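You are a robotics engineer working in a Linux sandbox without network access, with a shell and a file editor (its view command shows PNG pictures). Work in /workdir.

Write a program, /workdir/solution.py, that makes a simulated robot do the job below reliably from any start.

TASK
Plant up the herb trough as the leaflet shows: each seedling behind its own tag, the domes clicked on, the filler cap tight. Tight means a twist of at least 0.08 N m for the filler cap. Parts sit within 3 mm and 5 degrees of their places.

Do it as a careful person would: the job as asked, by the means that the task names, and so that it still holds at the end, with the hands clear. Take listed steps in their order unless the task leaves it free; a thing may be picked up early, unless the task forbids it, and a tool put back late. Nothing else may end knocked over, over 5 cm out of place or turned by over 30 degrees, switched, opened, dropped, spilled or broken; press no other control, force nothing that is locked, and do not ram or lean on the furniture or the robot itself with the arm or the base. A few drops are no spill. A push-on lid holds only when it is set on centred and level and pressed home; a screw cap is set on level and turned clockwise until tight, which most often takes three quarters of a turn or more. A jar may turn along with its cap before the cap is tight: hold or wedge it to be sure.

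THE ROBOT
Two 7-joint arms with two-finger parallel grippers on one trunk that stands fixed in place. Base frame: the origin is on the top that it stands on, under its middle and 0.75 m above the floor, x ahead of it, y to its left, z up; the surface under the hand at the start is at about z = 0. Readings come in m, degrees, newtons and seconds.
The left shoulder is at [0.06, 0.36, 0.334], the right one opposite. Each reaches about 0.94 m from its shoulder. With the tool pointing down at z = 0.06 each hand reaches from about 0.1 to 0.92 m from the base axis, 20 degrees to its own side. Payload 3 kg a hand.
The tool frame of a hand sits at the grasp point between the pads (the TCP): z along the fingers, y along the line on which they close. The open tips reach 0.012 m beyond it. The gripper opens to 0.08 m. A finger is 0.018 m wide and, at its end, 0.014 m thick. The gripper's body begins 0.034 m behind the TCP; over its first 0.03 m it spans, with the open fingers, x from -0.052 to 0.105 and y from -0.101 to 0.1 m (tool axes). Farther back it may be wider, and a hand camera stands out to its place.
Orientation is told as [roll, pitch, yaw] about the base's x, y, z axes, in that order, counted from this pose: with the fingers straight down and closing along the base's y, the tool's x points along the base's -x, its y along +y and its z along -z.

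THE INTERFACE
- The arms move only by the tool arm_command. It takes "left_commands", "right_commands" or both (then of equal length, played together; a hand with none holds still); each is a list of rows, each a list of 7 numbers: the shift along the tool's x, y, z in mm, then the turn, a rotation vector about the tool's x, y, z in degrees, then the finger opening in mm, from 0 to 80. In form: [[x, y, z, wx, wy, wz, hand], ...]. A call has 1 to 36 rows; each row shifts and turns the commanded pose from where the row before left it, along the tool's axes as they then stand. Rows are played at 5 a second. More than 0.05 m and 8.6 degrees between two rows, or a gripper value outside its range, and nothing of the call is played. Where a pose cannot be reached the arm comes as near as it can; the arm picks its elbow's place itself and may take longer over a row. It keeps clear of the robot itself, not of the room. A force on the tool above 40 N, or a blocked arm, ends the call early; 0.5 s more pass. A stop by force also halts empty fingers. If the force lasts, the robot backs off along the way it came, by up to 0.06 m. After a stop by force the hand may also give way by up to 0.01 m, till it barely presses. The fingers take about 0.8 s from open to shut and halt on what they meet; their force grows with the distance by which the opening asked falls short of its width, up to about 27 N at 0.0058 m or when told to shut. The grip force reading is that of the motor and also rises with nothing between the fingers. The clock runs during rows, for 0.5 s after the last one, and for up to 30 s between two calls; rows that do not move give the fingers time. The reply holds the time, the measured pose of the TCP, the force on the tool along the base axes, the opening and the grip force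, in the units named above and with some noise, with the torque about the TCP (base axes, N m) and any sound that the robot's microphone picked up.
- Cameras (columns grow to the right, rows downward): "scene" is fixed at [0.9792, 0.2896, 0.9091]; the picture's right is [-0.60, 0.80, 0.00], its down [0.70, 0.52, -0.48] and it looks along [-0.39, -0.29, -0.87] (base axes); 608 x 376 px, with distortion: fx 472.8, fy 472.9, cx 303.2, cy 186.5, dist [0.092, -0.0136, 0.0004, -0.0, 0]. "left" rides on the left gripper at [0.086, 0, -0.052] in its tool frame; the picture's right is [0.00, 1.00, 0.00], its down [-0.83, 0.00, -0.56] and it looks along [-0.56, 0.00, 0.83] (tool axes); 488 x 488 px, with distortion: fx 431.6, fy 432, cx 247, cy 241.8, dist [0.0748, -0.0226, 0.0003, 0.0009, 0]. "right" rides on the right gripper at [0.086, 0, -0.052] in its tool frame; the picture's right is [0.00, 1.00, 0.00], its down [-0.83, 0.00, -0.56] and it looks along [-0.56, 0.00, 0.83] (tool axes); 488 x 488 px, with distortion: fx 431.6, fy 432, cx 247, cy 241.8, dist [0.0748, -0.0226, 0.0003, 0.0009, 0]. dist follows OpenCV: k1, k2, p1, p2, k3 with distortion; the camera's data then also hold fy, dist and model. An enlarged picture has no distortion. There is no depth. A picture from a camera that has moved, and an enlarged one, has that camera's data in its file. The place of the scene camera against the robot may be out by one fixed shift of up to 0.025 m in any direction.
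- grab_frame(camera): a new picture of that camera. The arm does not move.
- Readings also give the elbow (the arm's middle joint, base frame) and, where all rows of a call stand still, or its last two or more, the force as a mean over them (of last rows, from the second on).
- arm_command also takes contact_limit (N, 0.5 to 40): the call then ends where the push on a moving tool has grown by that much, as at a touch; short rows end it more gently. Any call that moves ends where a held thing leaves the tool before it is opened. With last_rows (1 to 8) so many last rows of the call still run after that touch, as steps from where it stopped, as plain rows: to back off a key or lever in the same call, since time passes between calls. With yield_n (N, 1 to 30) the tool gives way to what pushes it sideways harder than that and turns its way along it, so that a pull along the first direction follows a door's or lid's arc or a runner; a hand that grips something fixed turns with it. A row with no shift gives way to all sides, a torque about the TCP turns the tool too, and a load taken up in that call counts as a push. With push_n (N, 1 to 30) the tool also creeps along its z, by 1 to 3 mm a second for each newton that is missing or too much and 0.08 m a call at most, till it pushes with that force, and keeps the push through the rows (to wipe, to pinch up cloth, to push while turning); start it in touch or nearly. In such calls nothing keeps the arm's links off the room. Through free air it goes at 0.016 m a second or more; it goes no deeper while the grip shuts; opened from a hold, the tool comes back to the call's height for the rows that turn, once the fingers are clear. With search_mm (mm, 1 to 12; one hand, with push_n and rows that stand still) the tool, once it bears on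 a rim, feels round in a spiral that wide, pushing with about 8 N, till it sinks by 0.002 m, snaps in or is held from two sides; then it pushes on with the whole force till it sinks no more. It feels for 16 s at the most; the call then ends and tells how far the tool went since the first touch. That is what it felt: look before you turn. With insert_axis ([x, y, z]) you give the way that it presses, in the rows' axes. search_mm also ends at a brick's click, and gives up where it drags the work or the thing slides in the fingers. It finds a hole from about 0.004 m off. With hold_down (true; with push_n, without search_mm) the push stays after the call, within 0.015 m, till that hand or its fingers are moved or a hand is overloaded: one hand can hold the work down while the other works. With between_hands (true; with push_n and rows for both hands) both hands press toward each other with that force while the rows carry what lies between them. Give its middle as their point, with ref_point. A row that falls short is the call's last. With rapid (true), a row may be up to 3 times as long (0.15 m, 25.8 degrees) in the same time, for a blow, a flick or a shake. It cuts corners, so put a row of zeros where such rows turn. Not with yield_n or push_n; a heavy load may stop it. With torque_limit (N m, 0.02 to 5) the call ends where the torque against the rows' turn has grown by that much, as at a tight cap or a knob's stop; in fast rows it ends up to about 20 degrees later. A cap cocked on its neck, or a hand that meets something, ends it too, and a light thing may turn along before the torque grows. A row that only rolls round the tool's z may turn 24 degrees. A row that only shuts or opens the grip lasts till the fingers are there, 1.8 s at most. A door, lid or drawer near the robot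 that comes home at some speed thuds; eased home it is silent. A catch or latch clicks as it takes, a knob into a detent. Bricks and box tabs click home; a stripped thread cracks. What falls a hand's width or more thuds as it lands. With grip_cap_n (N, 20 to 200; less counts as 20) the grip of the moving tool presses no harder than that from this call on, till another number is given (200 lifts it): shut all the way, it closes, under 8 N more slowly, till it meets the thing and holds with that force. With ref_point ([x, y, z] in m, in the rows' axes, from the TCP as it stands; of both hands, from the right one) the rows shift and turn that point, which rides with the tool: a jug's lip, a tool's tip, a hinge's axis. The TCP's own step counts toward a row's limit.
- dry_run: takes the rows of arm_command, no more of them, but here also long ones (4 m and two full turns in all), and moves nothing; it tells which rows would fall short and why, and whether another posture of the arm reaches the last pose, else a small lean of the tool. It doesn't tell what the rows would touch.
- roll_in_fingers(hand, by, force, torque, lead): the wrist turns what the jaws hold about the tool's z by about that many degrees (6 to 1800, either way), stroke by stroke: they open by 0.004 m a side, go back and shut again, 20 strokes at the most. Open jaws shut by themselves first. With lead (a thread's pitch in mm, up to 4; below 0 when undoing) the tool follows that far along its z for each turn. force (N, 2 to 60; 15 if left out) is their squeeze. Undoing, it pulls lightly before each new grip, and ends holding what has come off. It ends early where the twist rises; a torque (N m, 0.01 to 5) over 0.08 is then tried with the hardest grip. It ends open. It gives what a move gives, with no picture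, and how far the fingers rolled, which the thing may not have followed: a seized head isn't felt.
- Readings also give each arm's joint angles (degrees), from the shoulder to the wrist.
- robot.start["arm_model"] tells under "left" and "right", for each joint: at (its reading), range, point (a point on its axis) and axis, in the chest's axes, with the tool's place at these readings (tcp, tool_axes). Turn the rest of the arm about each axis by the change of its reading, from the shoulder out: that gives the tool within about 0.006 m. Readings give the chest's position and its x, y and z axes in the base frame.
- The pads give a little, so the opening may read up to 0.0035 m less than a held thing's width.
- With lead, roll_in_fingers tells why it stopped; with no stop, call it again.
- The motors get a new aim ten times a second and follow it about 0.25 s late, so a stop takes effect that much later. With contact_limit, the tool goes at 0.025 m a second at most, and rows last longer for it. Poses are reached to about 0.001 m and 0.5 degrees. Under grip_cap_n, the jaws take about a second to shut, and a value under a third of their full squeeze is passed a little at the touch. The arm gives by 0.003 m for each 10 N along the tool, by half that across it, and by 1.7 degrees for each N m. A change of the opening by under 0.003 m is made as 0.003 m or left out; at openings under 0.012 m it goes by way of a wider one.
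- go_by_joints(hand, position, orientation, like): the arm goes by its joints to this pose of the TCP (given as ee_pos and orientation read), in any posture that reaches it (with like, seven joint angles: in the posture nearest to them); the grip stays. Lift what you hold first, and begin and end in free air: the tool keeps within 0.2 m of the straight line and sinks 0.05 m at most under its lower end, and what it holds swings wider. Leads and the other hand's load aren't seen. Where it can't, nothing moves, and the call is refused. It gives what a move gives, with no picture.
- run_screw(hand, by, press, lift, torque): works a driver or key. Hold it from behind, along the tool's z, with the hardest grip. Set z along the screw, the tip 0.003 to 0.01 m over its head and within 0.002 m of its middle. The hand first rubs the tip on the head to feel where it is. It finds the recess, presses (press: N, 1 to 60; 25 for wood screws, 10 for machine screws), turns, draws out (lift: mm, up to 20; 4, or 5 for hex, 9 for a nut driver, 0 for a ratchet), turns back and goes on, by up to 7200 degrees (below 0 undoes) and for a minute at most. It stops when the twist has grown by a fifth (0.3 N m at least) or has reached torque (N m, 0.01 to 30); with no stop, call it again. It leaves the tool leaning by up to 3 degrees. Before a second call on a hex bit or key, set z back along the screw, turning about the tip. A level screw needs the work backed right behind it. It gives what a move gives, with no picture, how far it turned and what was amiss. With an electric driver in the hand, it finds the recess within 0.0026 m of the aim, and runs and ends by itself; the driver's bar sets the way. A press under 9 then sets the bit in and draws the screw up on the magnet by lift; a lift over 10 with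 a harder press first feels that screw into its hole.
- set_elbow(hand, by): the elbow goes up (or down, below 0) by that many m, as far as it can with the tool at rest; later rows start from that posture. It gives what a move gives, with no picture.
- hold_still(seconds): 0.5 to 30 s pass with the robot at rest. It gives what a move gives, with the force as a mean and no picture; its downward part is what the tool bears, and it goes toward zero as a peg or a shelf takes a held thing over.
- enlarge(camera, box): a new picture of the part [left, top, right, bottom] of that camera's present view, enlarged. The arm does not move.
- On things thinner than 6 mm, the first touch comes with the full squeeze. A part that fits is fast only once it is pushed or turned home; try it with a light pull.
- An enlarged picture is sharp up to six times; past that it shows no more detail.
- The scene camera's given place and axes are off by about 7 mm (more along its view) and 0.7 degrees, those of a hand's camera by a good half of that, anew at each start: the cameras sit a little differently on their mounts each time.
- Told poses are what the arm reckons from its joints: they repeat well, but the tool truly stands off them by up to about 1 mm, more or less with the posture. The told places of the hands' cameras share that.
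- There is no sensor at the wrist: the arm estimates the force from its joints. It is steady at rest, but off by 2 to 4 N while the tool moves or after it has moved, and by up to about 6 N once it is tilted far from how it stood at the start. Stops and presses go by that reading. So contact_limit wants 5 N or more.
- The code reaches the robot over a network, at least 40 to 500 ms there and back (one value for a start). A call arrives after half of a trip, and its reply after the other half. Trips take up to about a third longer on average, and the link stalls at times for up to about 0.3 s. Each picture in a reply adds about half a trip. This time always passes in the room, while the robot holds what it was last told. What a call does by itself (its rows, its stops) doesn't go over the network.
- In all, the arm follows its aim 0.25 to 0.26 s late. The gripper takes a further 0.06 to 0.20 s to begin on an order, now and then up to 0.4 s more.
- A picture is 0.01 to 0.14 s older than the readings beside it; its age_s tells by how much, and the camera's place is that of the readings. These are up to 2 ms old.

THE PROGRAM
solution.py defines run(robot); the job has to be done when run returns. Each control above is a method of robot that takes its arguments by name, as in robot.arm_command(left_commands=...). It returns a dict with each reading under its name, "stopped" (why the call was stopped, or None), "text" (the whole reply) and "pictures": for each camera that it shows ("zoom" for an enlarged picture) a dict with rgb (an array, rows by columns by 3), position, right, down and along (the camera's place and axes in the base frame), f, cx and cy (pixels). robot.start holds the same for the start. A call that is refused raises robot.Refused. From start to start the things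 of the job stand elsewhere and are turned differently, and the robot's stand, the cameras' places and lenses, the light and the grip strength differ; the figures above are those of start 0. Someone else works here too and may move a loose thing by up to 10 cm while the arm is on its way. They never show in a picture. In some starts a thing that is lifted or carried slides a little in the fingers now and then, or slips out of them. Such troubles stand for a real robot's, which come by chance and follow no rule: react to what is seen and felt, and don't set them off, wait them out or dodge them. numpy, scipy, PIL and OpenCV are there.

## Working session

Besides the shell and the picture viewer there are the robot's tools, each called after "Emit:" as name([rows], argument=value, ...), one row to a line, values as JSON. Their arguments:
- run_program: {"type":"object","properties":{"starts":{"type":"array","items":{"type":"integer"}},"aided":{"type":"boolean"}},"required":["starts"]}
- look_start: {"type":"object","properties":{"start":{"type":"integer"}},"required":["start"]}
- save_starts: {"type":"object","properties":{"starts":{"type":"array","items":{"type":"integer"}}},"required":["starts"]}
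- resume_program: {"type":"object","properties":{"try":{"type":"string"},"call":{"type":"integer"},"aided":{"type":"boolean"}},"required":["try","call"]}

Start 0 reads:
time: 0.0
left_ee_pos: [0.4726, 0.3713, 0.3469]
left_orientation: [0.0, 0.0, 0.0]
left_contact_force: [0.0, 0.0, 0.0]
left_moment: [0.0, 0.0, 0.0]
left_grip_width: 0.08
left_grip_force: 0.0
left_joint angles: [-2.4, -24.2, 0.8, 141.4, 0.3, 62.8, -1.9]
left_elbow: [0.006, 0.357, 0.6558]
right_ee_pos: [0.6096, -0.0921, 0.2829]
right_orientation: [0.0, 0.0, 0.0]
right_contact_force: [0.0, 0.0, 0.0]
right_moment: [0.0, 0.0, 0.0]
right_grip_width: 0.08
right_grip_force: 0.1
right_joint angles: [23.0, 13.4, 3.2, 108.4, -0.9, 58.2, 26.6]
right_elbow: [0.2, -0.296, 0.622]
chest position: [0.0001, 0.0, 0.334]
chest axes: [[1.0, -0.0001, 0.0], [0.0001, 1.0, 0.0], [0.0, 0.0, 1.0]]
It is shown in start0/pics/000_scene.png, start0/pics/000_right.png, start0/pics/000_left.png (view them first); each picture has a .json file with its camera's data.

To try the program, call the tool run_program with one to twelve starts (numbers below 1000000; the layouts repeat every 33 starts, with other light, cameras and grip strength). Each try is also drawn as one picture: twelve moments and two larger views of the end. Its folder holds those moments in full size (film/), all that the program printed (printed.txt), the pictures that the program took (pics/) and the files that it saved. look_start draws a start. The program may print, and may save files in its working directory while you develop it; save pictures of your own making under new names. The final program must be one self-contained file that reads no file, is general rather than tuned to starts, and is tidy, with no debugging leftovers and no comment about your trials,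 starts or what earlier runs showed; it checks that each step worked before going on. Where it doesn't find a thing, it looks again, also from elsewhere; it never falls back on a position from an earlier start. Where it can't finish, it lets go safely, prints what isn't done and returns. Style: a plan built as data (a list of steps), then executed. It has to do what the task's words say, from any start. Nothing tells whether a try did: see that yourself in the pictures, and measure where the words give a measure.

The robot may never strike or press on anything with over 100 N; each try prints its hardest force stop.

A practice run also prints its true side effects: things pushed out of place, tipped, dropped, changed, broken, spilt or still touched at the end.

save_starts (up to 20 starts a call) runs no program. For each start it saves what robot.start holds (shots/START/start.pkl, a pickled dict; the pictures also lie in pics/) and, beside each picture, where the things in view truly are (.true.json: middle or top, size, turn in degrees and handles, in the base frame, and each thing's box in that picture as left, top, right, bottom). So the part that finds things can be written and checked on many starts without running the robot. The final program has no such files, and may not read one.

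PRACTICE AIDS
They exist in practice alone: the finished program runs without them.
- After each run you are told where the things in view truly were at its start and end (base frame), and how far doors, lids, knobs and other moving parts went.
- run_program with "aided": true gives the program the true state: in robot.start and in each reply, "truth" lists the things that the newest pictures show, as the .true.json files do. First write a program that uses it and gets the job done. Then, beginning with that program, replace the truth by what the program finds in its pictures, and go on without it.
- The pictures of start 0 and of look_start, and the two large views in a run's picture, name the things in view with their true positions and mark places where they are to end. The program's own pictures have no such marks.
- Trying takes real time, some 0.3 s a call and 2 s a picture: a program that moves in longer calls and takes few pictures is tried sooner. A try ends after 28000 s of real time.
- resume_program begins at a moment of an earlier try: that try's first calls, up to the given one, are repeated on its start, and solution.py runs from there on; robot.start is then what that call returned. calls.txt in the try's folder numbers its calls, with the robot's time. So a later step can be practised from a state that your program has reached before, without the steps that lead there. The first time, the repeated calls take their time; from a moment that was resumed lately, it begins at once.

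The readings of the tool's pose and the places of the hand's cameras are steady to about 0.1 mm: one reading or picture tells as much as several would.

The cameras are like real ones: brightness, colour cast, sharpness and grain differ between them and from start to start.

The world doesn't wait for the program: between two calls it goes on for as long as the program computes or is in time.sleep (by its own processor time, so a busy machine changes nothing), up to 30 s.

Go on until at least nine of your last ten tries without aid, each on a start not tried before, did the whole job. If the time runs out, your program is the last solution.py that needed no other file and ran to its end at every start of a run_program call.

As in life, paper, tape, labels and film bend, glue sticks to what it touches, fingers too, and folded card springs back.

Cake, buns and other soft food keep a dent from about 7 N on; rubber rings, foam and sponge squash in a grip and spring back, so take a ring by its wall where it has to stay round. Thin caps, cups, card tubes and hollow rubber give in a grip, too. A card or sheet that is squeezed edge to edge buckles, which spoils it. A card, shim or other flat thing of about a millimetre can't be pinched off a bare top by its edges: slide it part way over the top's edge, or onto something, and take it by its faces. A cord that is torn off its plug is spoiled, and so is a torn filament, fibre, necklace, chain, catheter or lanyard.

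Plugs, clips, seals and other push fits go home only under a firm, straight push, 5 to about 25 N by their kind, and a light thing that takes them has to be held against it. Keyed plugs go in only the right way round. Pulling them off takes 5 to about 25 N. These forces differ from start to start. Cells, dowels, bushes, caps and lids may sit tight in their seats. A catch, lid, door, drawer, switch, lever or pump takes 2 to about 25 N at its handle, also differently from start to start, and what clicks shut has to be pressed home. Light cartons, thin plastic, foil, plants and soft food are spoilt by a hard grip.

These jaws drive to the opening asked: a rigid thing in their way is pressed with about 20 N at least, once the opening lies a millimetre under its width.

```bash
cd /workdir; ls -laR . | head -50; cat start0/pics/*.json; nproc; free -g
```

```text
.:
total 16
drwxr-xr-x  4 agent agent 4096 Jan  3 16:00 .
drwxr-xr-x 22 root  root  4096 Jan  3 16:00 ..
drwxr-xr-x  2 agent agent 4096 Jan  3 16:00 pics
drwxr-xr-x  3 agent agent 4096 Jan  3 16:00 start0

./pics:
total 8
drwxr-xr-x 2 agent agent 4096 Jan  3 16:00 .
drwxr-xr-x 4 agent agent 4096 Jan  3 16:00 ..

./start0:
total 12
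drwxr-xr-x 3 agent agent 4096 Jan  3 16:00 .
drwxr-xr-x 4 agent agent 4096 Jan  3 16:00 ..
drwxr-xr-x 2 agent agent 4096 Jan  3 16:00 pics

./start0/pics:
total 1020
drwxr-xr-x 2 agent agent   4096 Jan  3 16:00 .
drwxr-xr-x 3 agent agent   4096 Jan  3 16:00 ..
-rw-r--r-- 1 agent agent    275 Jan  1  1970 000_left.json
-rw-r--r-- 1 agent agent 321827 Jan  1  1970 000_left.png
-rw-r--r-- 1 agent agent    275 Jan  1  1970 000_right.json
-rw-r--r-- 1 agent agent 317126 Jan  1  1970 000_right.png
-rw-r--r-- 1 agent agent    273 Jan  1  1970 000_scene.json
-rw-r--r-- 1 agent agent 377803 Jan  1  1970 000_scene.png
{"position": [0.3864, 0.3722, 0.3974], "right": [0.0022, 1.0, -0.0016], "down": [0.8263, -0.0009, 0.5632], "along": [0.5632, -0.0026, -0.8263], "f": 431.6, "cx": 247.0, "cy": 241.8, "fy": 432.0, "dist": [0.0748, -0.0226, 0.0003, 0.0009, 0], "model": "radial", "age_s": 0.017}{"position": [0.524, -0.0928, 0.3351], "right": [0.0022, 1.0, -0.0017], "down": [0.8267, -0.0009, 0.5627], "along": [0.5627, -0.0027, -0.8267], "f": 431.6, "cx": 247.0, "cy": 241.8, "fy": 432.0, "dist": [0.0748, -0.0226, 0.0003, 0.0009, 0], "model": "radial", "age_s": 0.021}{"position": [0.9792, 0.2896, 0.9091], "right": [-0.5973, 0.8021, 0.0], "down": [0.7017, 0.5225, -0.4844], "along": [-0.3885, -0.2893, -0.8748], "f": 472.8, "cx": 303.2, "cy": 186.5, "fy": 472.9, "dist": [0.092, -0.0136, 0.0004, -0.0, 0], "model": "radial", "age_s": 0.044}2
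               total        used        free      shared  buff/cache   available
Mem:               3           0           3           0           0           3
Swap:              0           0           0
```

View /workdir/start0/pics/000_scene.png

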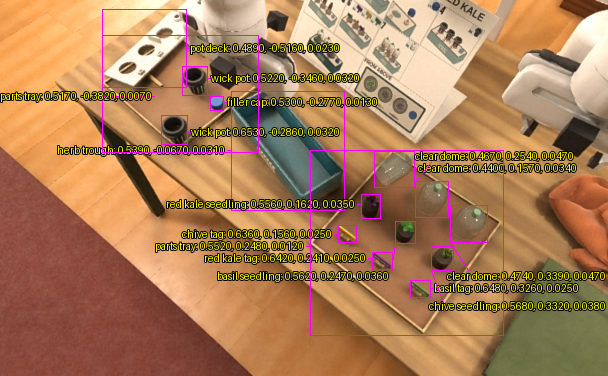

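View /workdir/start0/pics/000_right.png

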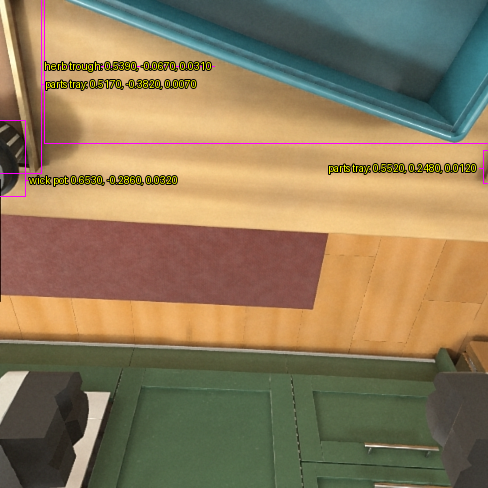

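View /workdir/start0/pics/000_left.png

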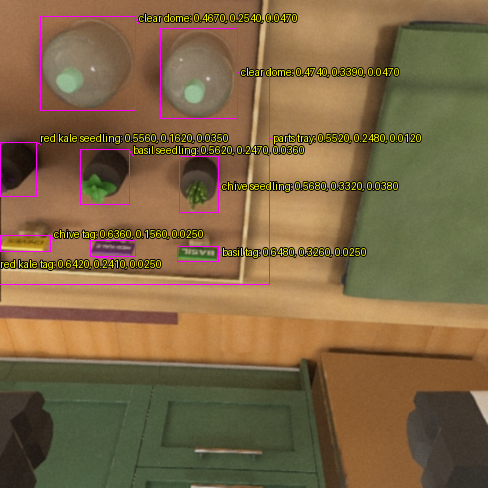

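Emit:
save_starts(starts=[0,1,2,3,4,5,6,7,8,9,10,11,12,13,14,15,16,17,18,19])

```text
shots/0: start.pkl, pics/000_scene.true.json, pics/000_right.true.json, pics/000_left.true.json
shots/1: start.pkl, pics/000_scene.true.json, pics/000_right.true.json, pics/000_left.true.json
shots/2: start.pkl, pics/000_scene.true.json, pics/000_right.true.json, pics/000_left.true.json
shots/3: start.pkl, pics/000_scene.true.json, pics/000_right.true.json, pics/000_left.true.json
shots/4: start.pkl, pics/000_scene.true.json, pics/000_right.true.json, pics/000_left.true.json
shots/5: start.pkl, pics/000_scene.true.json, pics/000_right.true.json, pics/000_left.true.json
shots/6: start.pkl, pics/000_scene.true.json, pics/000_right.true.json, pics/000_left.true.json
shots/7: start.pkl, pics/000_scene.true.json, pics/000_right.true.json, pics/000_left.true.json
shots/8: start.pkl, pics/000_scene.true.json, pics/000_right.true.json, pics/000_left.true.json
shots/9: start.pkl, pics/000_scene.true.json, pics/000_right.true.json, pics/000_left.true.json
shots/10: start.pkl, pics/000_scene.true.json, pics/000_right.true.json, pics/000_left.true.json
shots/11: start.pkl, pics/000_scene.true.json, pics/000_right.true.json, pics/000_left.true.json
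shots/12: start.pkl, pics/000_scene.true.json, pics/000_right.true.json, pics/000_left.true.json
shots/13: start.pkl, pics/000_scene.true.json, pics/000_right.true.json, pics/000_left.true.json
shots/14: start.pkl, pics/000_scene.true.json, pics/000_right.true.json, pics/000_left.true.json
shots/15: start.pkl, pics/000_scene.true.json, pics/000_right.true.json, pics/000_left.true.json
shots/16: start.pkl, pics/000_scene.true.json, pics/000_right.true.json, pics/000_left.true.json
shots/17: start.pkl, pics/000_scene.true.json, pics/000_right.true.json, pics/000_left.true.json
shots/18: start.pkl, pics/000_scene.true.json, pics/000_right.true.json, pics/000_left.true.json
shots/19: start.pkl, pics/000_scene.true.json, pics/000_right.true.json, pics/000_left.true.json
```

Emit:
look_start(start=1)

```text
time: 0.0
left_ee_pos: [0.4835, 0.4665, 0.294]
left_orientation: [0.0, 0.0, 0.0]
left_contact_force: [0.0, 0.0, 0.0]
left_moment: [0.0, 0.0, 0.0]
left_grip_width: 0.0799
left_grip_force: 0.1
left_joint angles: [-15.5, -16.5, 1.3, 142.6, 0.5, 53.9, -14.5]
left_elbow: [0.05, 0.3552, 0.6601]
right_ee_pos: [0.543, -0.0085, 0.3457]
right_orientation: [0.0, 0.0, -0.1]
right_contact_force: [0.0, 0.0, 0.0]
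right_moment: [0.0, 0.0, 0.0]
right_grip_width: 0.0799
right_grip_force: 0.0
right_joint angles: [31.4, 8.0, 4.9, 106.3, -0.7, 65.7, 36.6]
right_elbow: [0.163, -0.2892, 0.6359]
chest position: [-0.0002, 0.0001, 0.3341]
chest axes: [[1.0, -0.0003, 0.0], [0.0003, 1.0, 0.0], [0.0, 0.0, 1.0]]
pictures: runs/002_start1/pics/000_scene.png, runs/002_start1/pics/000_right.png, runs/002_start1/pics/000_left.png
```

```bash
cd /workdir; cat shots/0/pics/000_scene.true.json; ls shots/0/pics; python -c "
import pickle
d=pickle.load(open('shots/0/start.pkl','rb'))
for k,v in d.items():
    if k=='pictures':
        for c,p in v.items(): print(c,{a:(b if a!='rgb' else b.shape) for a,b in p.items()})
    else: print(k,repr(v))
"; python -V; pip list 2>/dev/null
```

```text
{"time_s": 0.0, "things": [{"name": "herb trough", "centre": [0.539, -0.067, 0.031], "size": [0.276, 0.108, 0.062], "yaw": 71.0, "tilt": 0, "foot_top_z": [0.0, 0.062], "box": [231, 91, 344, 210]}, {"name": "pot deck", "centre": [0.489, -0.516, 0.023], "size": [0.264, 0.096, 0.022], "yaw": -174.0, "tilt": 9, "foot_top_z": [0.0, 0.046], "box": [102, 9, 186, 87]}, {"name": "wick pot", "centre": [0.653, -0.286, 0.032], "size": [0.057, 0.057, 0.053], "yaw": -9.0, "tilt": 0, "foot_top_z": [0.005, 0.058], "box": [161, 115, 187, 144]}, {"name": "basil seedling", "centre": [0.562, 0.247, 0.036], "size": [0.033, 0.033, 0.062], "yaw": 86.0, "tilt": 0, "foot_top_z": [0.005, 0.067], "box": [395, 221, 415, 243]}, {"name": "basil tag", "centre": [0.648, 0.326, 0.025], "size": [0.04, 0.003, 0.038], "yaw": 86.0, "tilt": 0, "foot_top_z": [0.006, 0.044], "box": [410, 280, 430, 297]}, {"name": "wick pot", "centre": [0.522, -0.346, 0.032], "size": [0.057, 0.057, 0.053], "yaw": 83.0, "tilt": 0, "foot_top_z": [0.005, 0.058], "box": [182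, 66, 207, 95]}, {"name": "chive seedling", "centre": [0.568, 0.332, 0.038], "size": [0.033, 0.033, 0.066], "yaw": 86.0, "tilt": 0, "foot_top_z": [0.005, 0.071], "box": [431, 246, 453, 270]}, {"name": "chive tag", "centre": [0.636, 0.156, 0.025], "size": [0.04, 0.003, 0.038], "yaw": 86.0, "tilt": 0, "foot_top_z": [0.006, 0.044], "box": [338, 225, 356, 242]}, {"name": "red kale seedling", "centre": [0.556, 0.162, 0.035], "size": [0.033, 0.033, 0.06], "yaw": 86.0, "tilt": 0, "foot_top_z": [0.005, 0.065], "box": [361, 194, 380, 218]}, {"name": "red kale tag", "centre": [0.642, 0.241, 0.025], "size": [0.04, 0.003, 0.038], "yaw": 86.0, "tilt": 0, "foot_top_z": [0.006, 0.044], "box": [372, 252, 392, 269]}, {"name": "filler cap", "centre": [0.53, -0.277, 0.013], "size": [0.03, 0.03, 0.016], "yaw": 83.0, "tilt": 0, "foot_top_z": [0.005, 0.021], "box": [210, 96, 223, 110]}, {"name": "clear dome", "centre": [0.44, 0.157, 0.034], "size": [0.058, 0.058, 0.083], "yaw": 160.0, "tilt": 90, "foot_top_z": [0.005, 0.063], "box": [374, 151, 414, 187]}, {"name": "clear dome", "centre": [0.467, 0.254, 0.047], "size": [0.058, 0.058, 0.083], "yaw": 86.0, "tilt": 0, "foot_top_z": [0.005, 0.088], "box": [415, 181, 448, 217]}, {"name": "clear dome", "centre": [0.474, 0.339, 0.047], "size": [0.058, 0.058, 0.083], "yaw": 86.0, "tilt": 0, "foot_top_z": [0.005, 0.088], "box": [450, 205, 487, 242]}, {"name": "parts tray", "centre": [0.552, 0.248, 0.012], "size": [0.27, 0.29, 0.024], "yaw": 86.0, "tilt": 0, "foot_top_z": [0.0, 0.024], "box": [310, 150, 503, 335]}, {"name": "parts tray", "centre": [0.517, -0.382, 0.007], "size": [0.27, 0.29, 0.014], "yaw": 83.0, "tilt": 0, "foot_top_z": [0.0, 0.014], "box": [102, 35, 258, 152]}]}000_left.json
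000_left.png
000_left.true.json
000_right.json
000_right.png
000_right.true.json
000_scene.json
000_scene.png
000_scene.true.json
stopped None
text 'time: 0.0\nleft_ee_pos: [0.4726, 0.3713, 0.3469]\nleft_orientation: [0.0, 0.0, 0.0]\nleft_contact_force: [0.0, 0.0, 0.0]\nleft_moment: [0.0, 0.0, 0.0]\nleft_grip_width: 0.08\nleft_grip_force: 0.0\nleft_joint angles: [-2.4, -24.2, 0.8, 141.4, 0.3, 62.8, -1.9]\nleft_elbow: [0.006, 0.357, 0.6558]\nright_ee_pos: [0.6096, -0.0921, 0.2829]\nright_orientation: [0.0, 0.0, 0.0]\nright_contact_force: [0.0, 0.0, 0.0]\nright_moment: [0.0, 0.0, 0.0]\nright_grip_width: 0.08\nright_grip_force: 0.1\nright_joint angles: [23.0, 13.4, 3.2, 108.4, -0.9, 58.2, 26.6]\nright_elbow: [0.2, -0.296, 0.622]\nchest position: [0.0001, 0.0, 0.334]\nchest axes: [[1.0, -0.0001, 0.0], [0.0001, 1.0, 0.0], [0.0, 0.0, 1.0]]'
time 0.0
left_ee_pos [0.4726, 0.3713, 0.3469]
left_orientation [0.0, 0.0, 0.0]
left_contact_force [0.0, 0.0, 0.0]
left_moment [0.0, 0.0, 0.0]
left_grip_width 0.08
left_grip_force 0.0
left_joint angles [-2.4, -24.2, 0.8, 141.4, 0.3, 62.8, -1.9]
left_elbow [0.006, 0.357, 0.6558]
right_ee_pos [0.6096, -0.0921, 0.2829]
right_orientation [0.0, 0.0, 0.0]
right_contact_force [0.0, 0.0, 0.0]
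right_moment [0.0, 0.0, 0.0]
right_grip_width 0.08
right_grip_force 0.1
right_joint angles [23.0, 13.4, 3.2, 108.4, -0.9, 58.2, 26.6]
right_elbow [0.2, -0.296, 0.622]
chest position [0.0001, 0.0, 0.334]
chest axes [[1.0, -0.0001, 0.0], [0.0001, 1.0, 0.0], [0.0, 0.0, 1.0]]
scene {'position': array([0.9792, 0.2896, 0.9091]), 'right': array([-0.5973,  0.8021,  0.    ]), 'down': array([ 0.7017,  0.5225, -0.4844]), 'along': array([-0.3885, -0.2893, -0.8748]), 'f': 472.8, 'cx': 303.2, 'cy': 186.5, 'fy': 472.9, 'dist': array([ 0.092 , -0.0136,  0.0004, -0.    ,  0.    ]), 'model': 'radial', 'age_s': 0.044, 'rgb': (376, 608, 3)}
right {'position': array([ 0.524 , -0.0928,  0.3351]), 'right': array([ 0.0022,  1.    , -0.0017]), 'down': array([ 0.8267, -0.0009,  0.5627]), 'along': array([ 0.5627, -0.0027, -0.8267]), 'f': 431.6, 'cx': 247.0, 'cy': 241.8, 'fy': 432.0, 'dist': array([ 0.0748, -0.0226,  0.0003,  0.0009,  0.    ]), 'model': 'radial', 'age_s': 0.021, 'rgb': (488, 488, 3)}
left {'position': array([0.3864, 0.3722, 0.3974]), 'right': array([ 0.0022,  1.    , -0.0016]), 'down': array([ 0.8263, -0.0009,  0.5632]), 'along': array([ 0.5632, -0.0026, -0.8263]), 'f': 431.6, 'cx': 247.0, 'cy': 241.8, 'fy': 432.0, 'dist': array([ 0.0748, -0.0226,  0.0003,  0.0009,  0.    ]), 'model': 'radial', 'age_s': 0.017, 'rgb': (488, 488, 3)}
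arm_model {'left': {'at': [-2.41, -24.23, 0.77, 141.45, 0.35, 62.76, -1.88], 'range': [[-164.0, 164.0], [-99.0, 99.0], [-164.0, 164.0], [6.0, 174.0], [-164.0, 164.0], [-33.0, 179.0], [-209.0, 119.0]], 'point': [[0.06, 0.36, 0.0], [0.06, 0.36, 0.0], [-0.0696, 0.3545, 0.2882], [0.0057, 0.3566, 0.3221], [0.3847, 0.3685, 0.2198], [0.3847, 0.3685, 0.2198], [0.4727, 0.3714, 0.1128]], 'axis': [[0.0, 0.0, -1.0], [-0.0421, 0.9991, 0.0], [0.41, 0.0173, -0.9119], [-0.0298, 0.9995, 0.0055], [-0.8888, -0.0291, 0.4574], [-0.0326, 0.9995, 0.0002], [-0.0003, -0.0002, 1.0]], 'slides': [False, False, False, False, False, False, False], 'tcp': [0.4727, 0.3714, 0.0128], 'tool_axes': [[-1.0, 0.0002, -0.0003], [0.0002, 1.0, 0.0002], [0.0003, 0.0002, -1.0]]}, 'right': {'at': [22.97, 13.44, 3.23, 108.37, -0.88, 58.23, 26.58], 'range': [[-164.0, 164.0], [-99.0, 99.0], [-164.0, 164.0], [6.0, 174.0], [-164.0, 164.0], [-33.0, 179.0], [-209.0, 119.0]], 'point': [[0.06, -0.36, 0.0], [0.06, -0.36, 0.0], [0.1276, -0.3313, 0.3074], [0.1996, -0.2958, 0.2882], [0.5309, -0.1315, 0.1561], [0.5309, -0.1315, 0.1561], [0.6096, -0.0921, 0.049]], 'axis': [[0.0, 0.0, 1.0], [-0.3902, 0.9207, 0.0], [0.214, 0.0907, 0.9726], [-0.44, 0.8979, 0.0131], [0.7602, 0.3802, -0.5268], [-0.4473, 0.8944, 0.0], [-0.0002, -0.0001, -1.0]], 'slides': [False, False, False, False, False, False, False], 'tcp': [0.6096, -0.0921, -0.051], 'tool_axes': [[-1.0, 0.0001, 0.0002], [0.0001, 1.0, -0.0001], [-0.0002, -0.0001, -1.0]]}}
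Python 3.13.15
```

View /workdir/runs/002_start1/pics/000_scene.png

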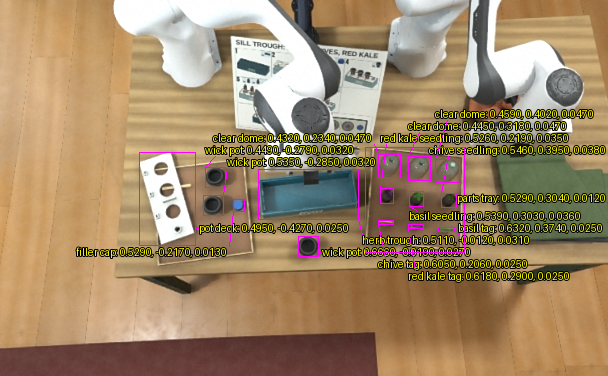

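```bash
cd /workdir; mkdir -p v; cat > mont.py <<'E'
import sys,pickle,numpy as np,cv2
from PIL import Image
def load(s): return pickle.load(open(f'shots/{s}/start.pkl','rb'))
def mont(ims,cols,path):
    h=max(i.shape[0] for i in ims);w=max(i.shape[1] for i in ims)
    rows=(len(ims)+cols-1)//cols
    M=np.zeros((rows*h,cols*w,3),np.uint8)
    for k,i in enumerate(ims): M[k//cols*h:k//cols*h+i.shape[0],k%cols*w:k%cols*w+i.shape[1]]=i
    Image.fromarray(M).save(path)
if __name__=='__main__':
  for a in range(0,20,9):
    ims=[]
    for s in range(a,min(a+9,20)):
        im=load(s)['pictures']['scene']['rgb'].copy()
        cv2.putText(im,str(s),(5,25),0,0.8,(255,255,0),2); ims.append(im)
    mont(ims,3,f'v/m{a}.png')
E
python mont.py
```

```text
(no output)
```

Emit:
save_starts(starts=[20,21,22,23,24,25,26,27,28,29,30,31,32])

```text
shots/20: start.pkl, pics/000_scene.true.json, pics/000_right.true.json, pics/000_left.true.json
shots/21: start.pkl, pics/000_scene.true.json, pics/000_right.true.json, pics/000_left.true.json
shots/22: start.pkl, pics/000_scene.true.json, pics/000_right.true.json, pics/000_left.true.json
shots/23: start.pkl, pics/000_scene.true.json, pics/000_right.true.json, pics/000_left.true.json
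shots/24: start.pkl, pics/000_scene.true.json, pics/000_right.true.json, pics/000_left.true.json
shots/25: start.pkl, pics/000_scene.true.json, pics/000_right.true.json, pics/000_left.true.json
shots/26: start.pkl, pics/000_scene.true.json, pics/000_right.true.json, pics/000_left.true.json
shots/27: start.pkl, pics/000_scene.true.json, pics/000_right.true.json, pics/000_left.true.json
shots/28: start.pkl, pics/000_scene.true.json, pics/000_right.true.json, pics/000_left.true.json
shots/29: start.pkl, pics/000_scene.true.json, pics/000_right.true.json, pics/000_left.true.json
shots/30: start.pkl, pics/000_scene.true.json, pics/000_right.true.json, pics/000_left.true.json
shots/31: start.pkl, pics/000_scene.true.json, pics/000_right.true.json, pics/000_left.true.json
shots/32: start.pkl, pics/000_scene.true.json, pics/000_right.true.json, pics/000_left.true.json
```

View /workdir/v/m0.png

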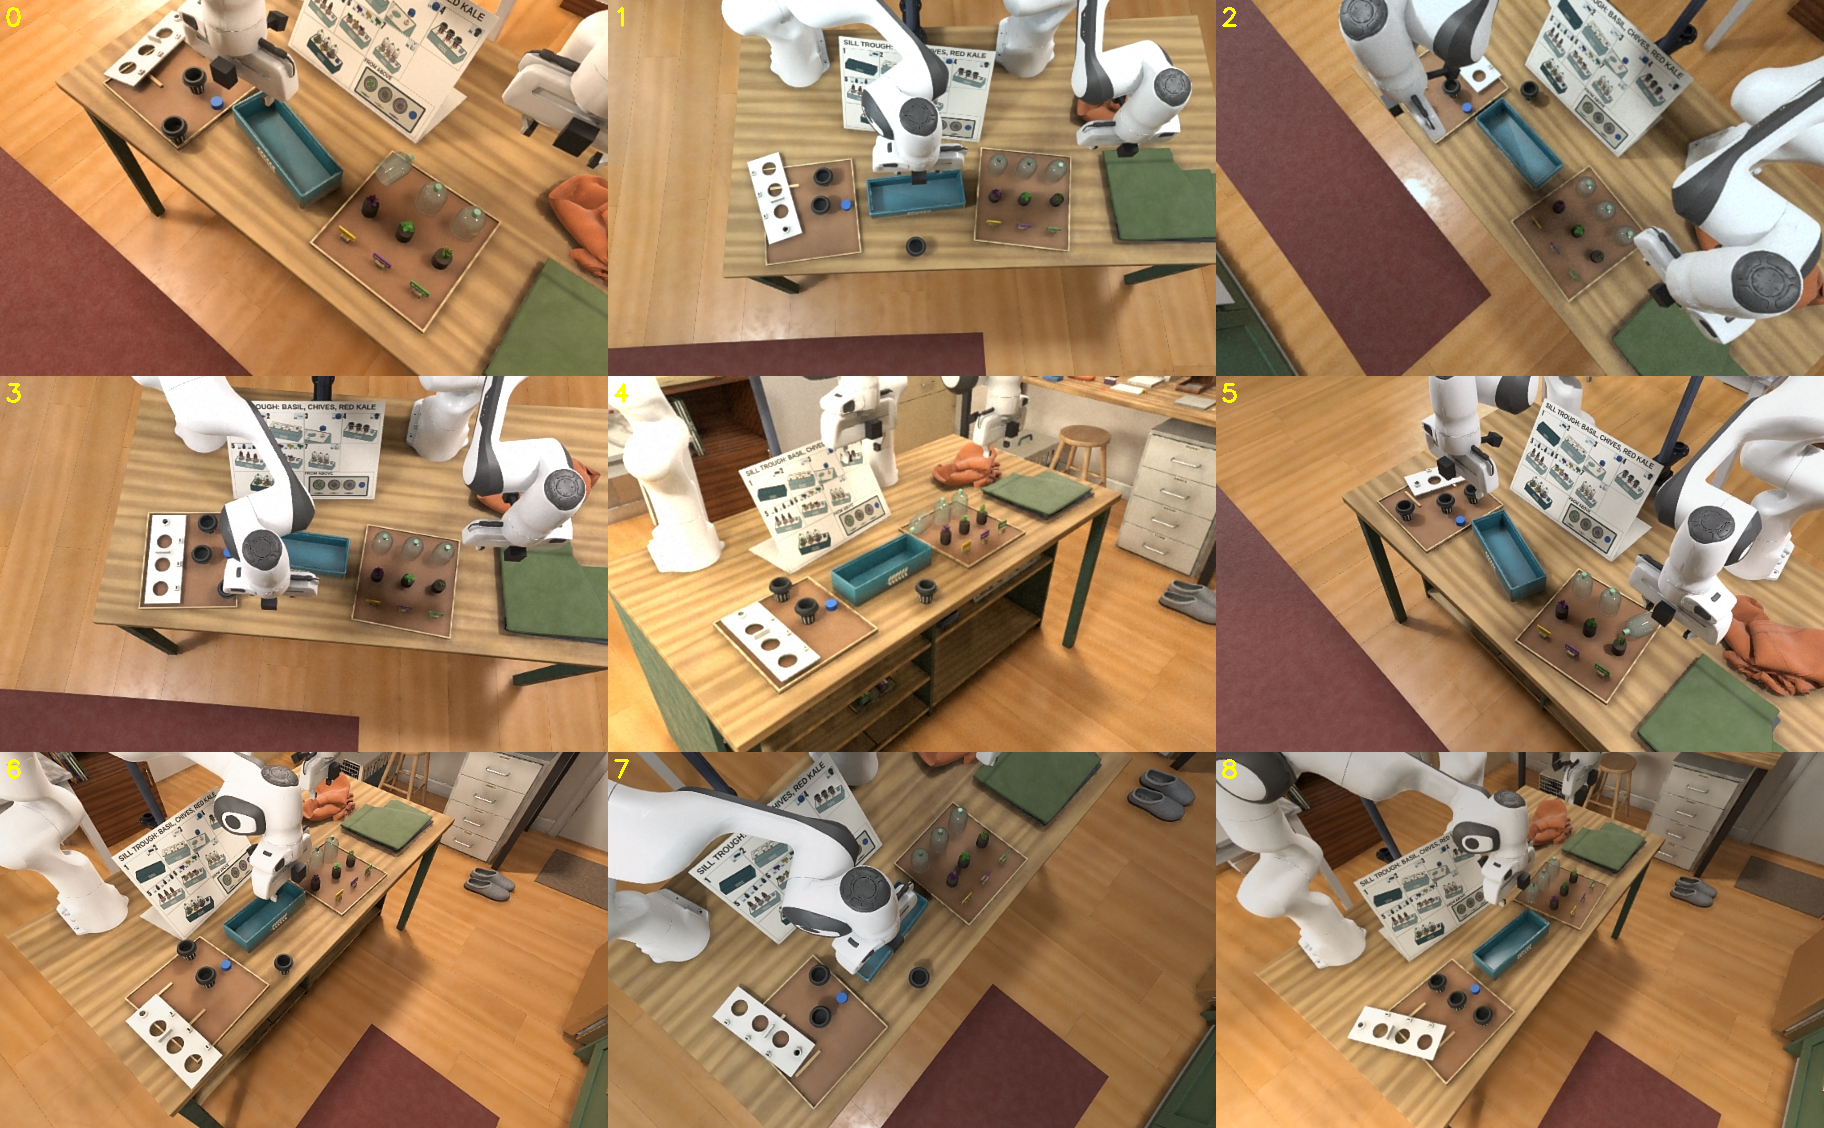

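View /workdir/v/m9.png

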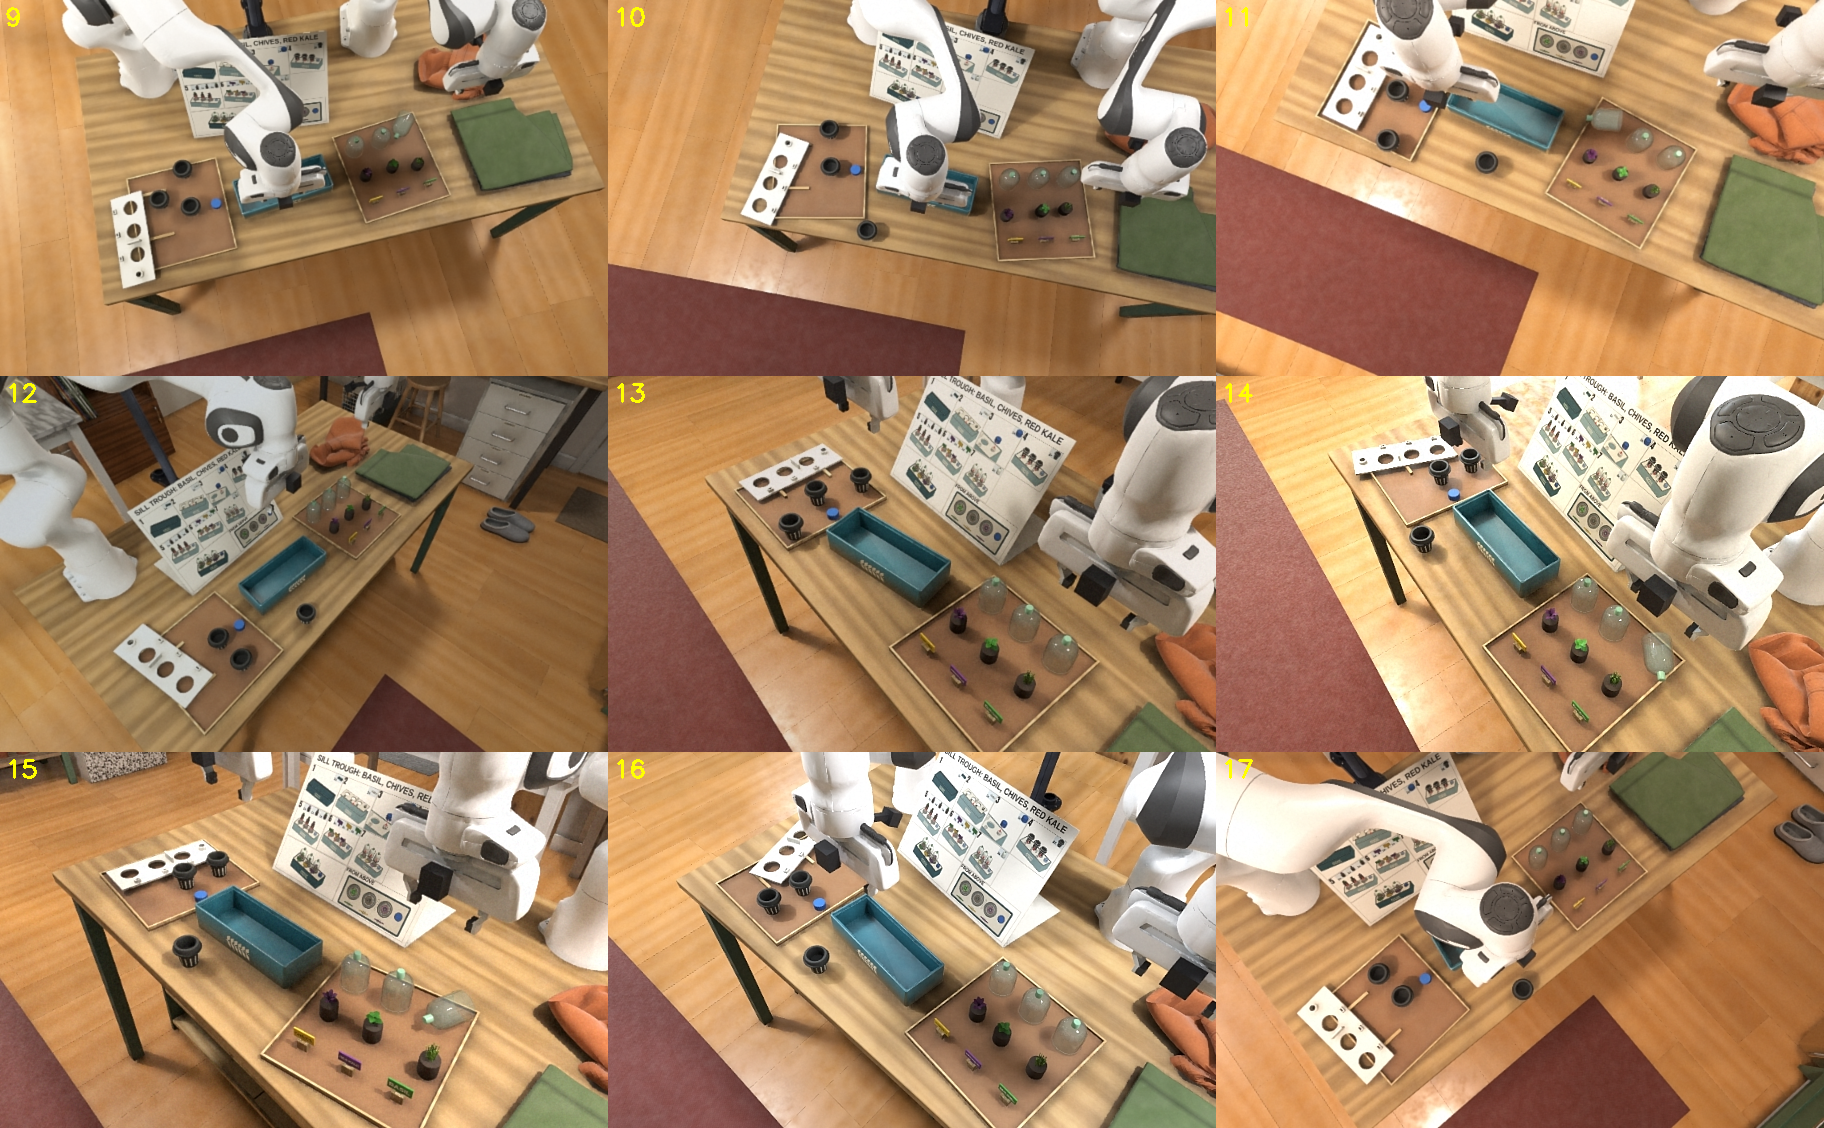

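```bash
cd /workdir; cat > tab.py <<'E'
import json,collections
T={}
for s in range(33):
    th={}
    for c in ['scene','left','right']:
        for t in json.load(open(f'shots/{s}/pics/000_{c}.true.json'))['things']:
            th[(t['name'],tuple(t['centre']))]=t
    T[s]=list(th.values())
if __name__=='__main__':
  names=collections.Counter(t['name'] for s in T for t in T[s]); print(names)
  print(set(k for s in T for t in T[s] for k in t))
  for n in ['herb trough','pot deck','wick pot','filler cap','clear dome']:
    print(n)
    for s in T:
        print(s,' | '.join(f"{int(t['centre'][0]*1000)},{int(t['centre'][1]*1000)},{int(t['centre'][2]*1000)} y{t['yaw']:.0f}"+(f" t{t['tilt']}" if t['tilt'] else '') for t in T[s] if t['name']==n))
E
python tab.py
```

```text
Counter({'clear dome': 99, 'wick pot': 96, 'herb trough': 33, 'pot deck': 33, 'basil seedling': 33, 'basil tag': 33, 'chive seedling': 33, 'chive tag': 33, 'red kale seedling': 33, 'red kale tag': 33, 'filler cap': 32, 'parts tray': 29, 'folded shorts': 6, 'herb trough leaflet': 2})
{'name', 'size', 'tilt', 'foot_top_z', 'yaw', 'centre', 'box'}
herb trough
0 539,-67,31 y71
1 511,-12,31 y94
2 494,-6,31 y97
3 456,-47,31 y84
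4 514,-45,31 y88
5 551,-99,31 y73
6 510,-76,31 y84
7 489,3,31 y93
8 544,-35,31 y80
9 514,-24,31 y96
10 556,-93,31 y87
11 514,-75,31 y81
12 503,-52,31 y80
13 551,-233,31 y99
14 508,-121,31 y86
15 544,-108,31 y92
16 525,12,31 y85
17 526,-58,31 y76
18 518,-46,31 y85
19 522,-30,31 y85
20 542,-95,31 y104
21 513,-85,31 y96
22 525,-154,31 y91
23 503,-65,31 y97
24 513,-56,31 y90
25 525,-8,31 y85
26 525,-67,31 y88
27 498,43,31 y94
28 539,-24,31 y86
29 541,-44,31 y98
30 469,14,31 y91
31 526,-14,31 y82
32 508,-85,31 y88
pot deck
0 489,-516,23 y-174 t9
1 495,-427,25 y17 t2
2 473,-361,24 y-83 t2
3 484,-424,25 y-177
4 514,-406,25 y178
5 459,-488,25 y-15 t2
6 559,-531,23 y174 t5
7 419,-398,25 y4
8 442,-470,23 y-162 t7
9 570,-474,21 y2 t12
10 623,-528,24 y171 t5
11 516,-453,25 y169
12 407,-454,25 y-179
13 540,-651,25 y-179
14 516,-547,25 y-23
15 523,-491,25 y175
16 464,-424,25 y-159
17 466,-509,23 y-178 t5
18 490,-428,25 y173
19 458,-463,24 y151 t5
20 585,-526,24 y9 t3
21 460,-515,24 y18 t5
22 409,-526,25 y-3 t2
23 466,-524,22 y25 t6
24 469,-448,25 y7
25 497,-406,25 y180 t2
26 500,-483,25 y21 t2
27 426,-356,24 y-8 t2
28 618,-435,25 y179
29 585,-413,25 y-177
30 592,-394,25 y-177 t2
31 592,-412,25 y-178 t2
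32 384,-472,24 y1 t2
wick pot
0 653,-286,32 y-9 | 522,-346,32 y83
1 666,-19,27 y-61 | 535,-285,32 y95 | 449,-279,32 y68
2 680,-277,32 y-96 | 567,-268,32 y97 | 372,-133,27 y-108
3 574,-235,32 y152 | 478,-318,32 y93 | 384,-311,32 y-94
4 667,-40,27 y-71 | 517,-300,32 y88 | 402,-295,32 y-42
5 663,-430,32 y74 | 556,-371,32 y88 | 469,-347,32 y127
6 672,-204,27 y4 | 519,-362,32 y86 | 407,-324,32 y-120
7 645,-35,27 y-175 | 514,-276,32 y87 | 438,-199,32 y66
8 627,-305,32 y-111 | 532,-309,32 y82 | 443,-296,32 y82
9 482,-378,32 y-89 | 522,-294,32 y93 | 404,-301,32 y76
10 722,-229,27 y-58 | 564,-375,32 y102 | 452,-408,32 y161
11 663,-336,32 y-56 | 535,-348,32 y79 | 653,-86,27 y12
12 581,-338,32 y84 | 492,-329,32 y84 | 641,-130,27 y162
13 665,-444,32 y135 | 554,-509,32 y88 | 438,-478,32 y129
14 649,-244,27 y12 | 492,-404,32 y83 | 403,-393,32 y83
15 677,-159,27 y-22 | 533,-385,32 y85 | 443,-377,32 y85
16 631,-280,32 y89 | 541,-279,32 y89 | 656,-66,27 y76
17 416,-342,32 y-125 | 504,-338,32 y89 | 713,-105,27 y128
18 640,-77,27 y-20 | 502,-322,32 y83 | 294,-393,27 y-83
19 618,-264,32 y-73 | 529,-306,32 y90 | 452,-229,32 y89
20 685,-226,27 y-44 | 569,-377,32 y94 | 383,-360,27 y100
21 651,-139,27 y-59 | 491,-355,32 y84 | 209,-361,27 y148
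22 638,-408,32 y32 | 518,-436,32 y84
23 699,-204,27 y-81 | 483,-341,32 y87 | 565,-316,32 y-168
24 672,-444,32 y-52 | 546,-343,32 y93 | 445,-290,32 y-59
25 655,-158,27 y-145 | 532,-277,32 y88 | 412,-239,32 y72
26 636,-346,32 y93 | 546,-350,32 y93 | 438,-299,32 y58
27 412,-210,32 y176 | 524,-227,32 y93 | 615,-151,32 y95
28 667,-125,27 y-63 | 560,-292,32 y92 | 471,-295,32 y92
29 487,-254,32 y41 | 487,-539,27 y109
30 663,-235,32 y-167 | 546,-264,32 y93 | 310,-337,27 y-95
31 679,-22,27 y31 | 547,-276,32 y92 | 630,-252,32 y20
32 433,-323,32 y-124 | 507,-373,32 y82 | 653,-220,27 y-36
filler cap
0 530,-277,13 y83
1 529,-217,13 y95
2 558,-199,13 y97
3 459,-249,13 y128
4 520,-231,13 y88
5 559,-302,13 y88
6 523,-293,13 y86
7 517,-207,13 y87
8 542,-240,13 y82
9 519,-225,13 y93
10 549,-307,13 y102
11 548,-281,13 y79
12 499,-260,13 y84
13 556,-440,13 y88
14 500,-335,13 y83
15 539,-317,13 y85
16 542,-210,13 y89
17 505,-269,13 y89
18 510,-254,13 y83
19 529,-237,13 y90
20 564,-308,13 y94
21 499,-287,13 y84
22 532,-359,13 y-117
23 487,-272,13 y87
24 535,-269,13 y-92
25 534,-208,13 y88
26 526,-271,13 y-57
27 520,-158,13 y93
28 558,-223,13 y92
29 
30 542,-195,13 y93
31 545,-207,13 y92
32 516,-305,13 y82
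clear dome
0 440,157,34 y160 t90 | 467,254,47 y86 | 474,339,47 y86
1 432,234,47 y81 | 445,318,47 y81 | 459,402,47 y81
2 407,210,47 y93 | 403,295,47 y93 | 400,380,47 y93
3 417,188,47 y82 | 429,272,47 y82 | 442,356,47 y82
4 430,180,34 y-78 t90 | 436,285,47 y88 | 439,370,47 y88
5 482,122,47 y99 | 469,206,47 y99 | 474,301,34 y-18 t90
6 491,157,47 y81 | 503,241,47 y81 | 516,325,47 y81
7 430,230,47 y88 | 432,315,47 y88 | 435,400,47 y88
8 475,204,47 y93 | 471,289,47 y93 | 467,373,47 y93
9 436,213,47 y97 | 426,298,47 y97 | 403,369,33 y-129 t91
10 489,135,47 y105 | 468,218,47 y105 | 446,300,47 y105
11 473,165,34 y-80 t90 | 504,265,47 y74 | 527,346,47 y74
12 431,220,47 y83 | 442,304,47 y83 | 452,389,47 y83
13 464,1,47 y88 | 468,86,47 y88 | 472,171,47 y88
14 475,105,47 y89 | 477,190,47 y89 | 470,295,34 y46 t90
15 489,113,47 y103 | 471,196,47 y103 | 450,280,34 y-108 t90
16 408,251,47 y86 | 413,336,47 y86 | 419,421,47 y86
17 481,191,47 y85 | 488,276,47 y85 | 496,360,47 y85
18 435,189,34 y124 t90 | 469,264,47 y81 | 483,348,47 y81
19 434,188,34 y135 t90 | 442,275,47 y88 | 446,360,47 y88
20 452,167,47 y86 | 458,252,47 y86 | 463,336,47 y86
21 456,146,47 y90 | 456,231,47 y90 | 455,316,47 y90
22 477,51,34 y166 t90 | 469,149,47 y91 | 474,251,34 y-9 t90
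23 452,172,47 y85 | 459,257,47 y85 | 467,341,47 y85
24 466,176,47 y88 | 469,261,47 y88 | 473,346,47 y88
25 424,228,47 y89 | 424,313,47 y89 | 425,398,47 y89
26 455,193,47 y81 | 468,277,47 y81 | 482,361,47 y81
27 406,265,47 y98 | 395,349,47 y98 | 383,434,47 y98
28 416,224,34 y64 t90 | 432,309,47 y91 | 418,384,34 y-115 t94
29 440,192,47 y91 | 422,273,34 y180 t90 | 438,362,47 y91
30 426,247,47 y101 | 410,331,47 y101 | 393,414,47 y101
31 445,212,34 y38 t90 | 446,301,47 y96 | 437,386,47 y96
32 471,149,47 y84 | 495,231,34 y-95 t90 | 487,318,47 y84
```

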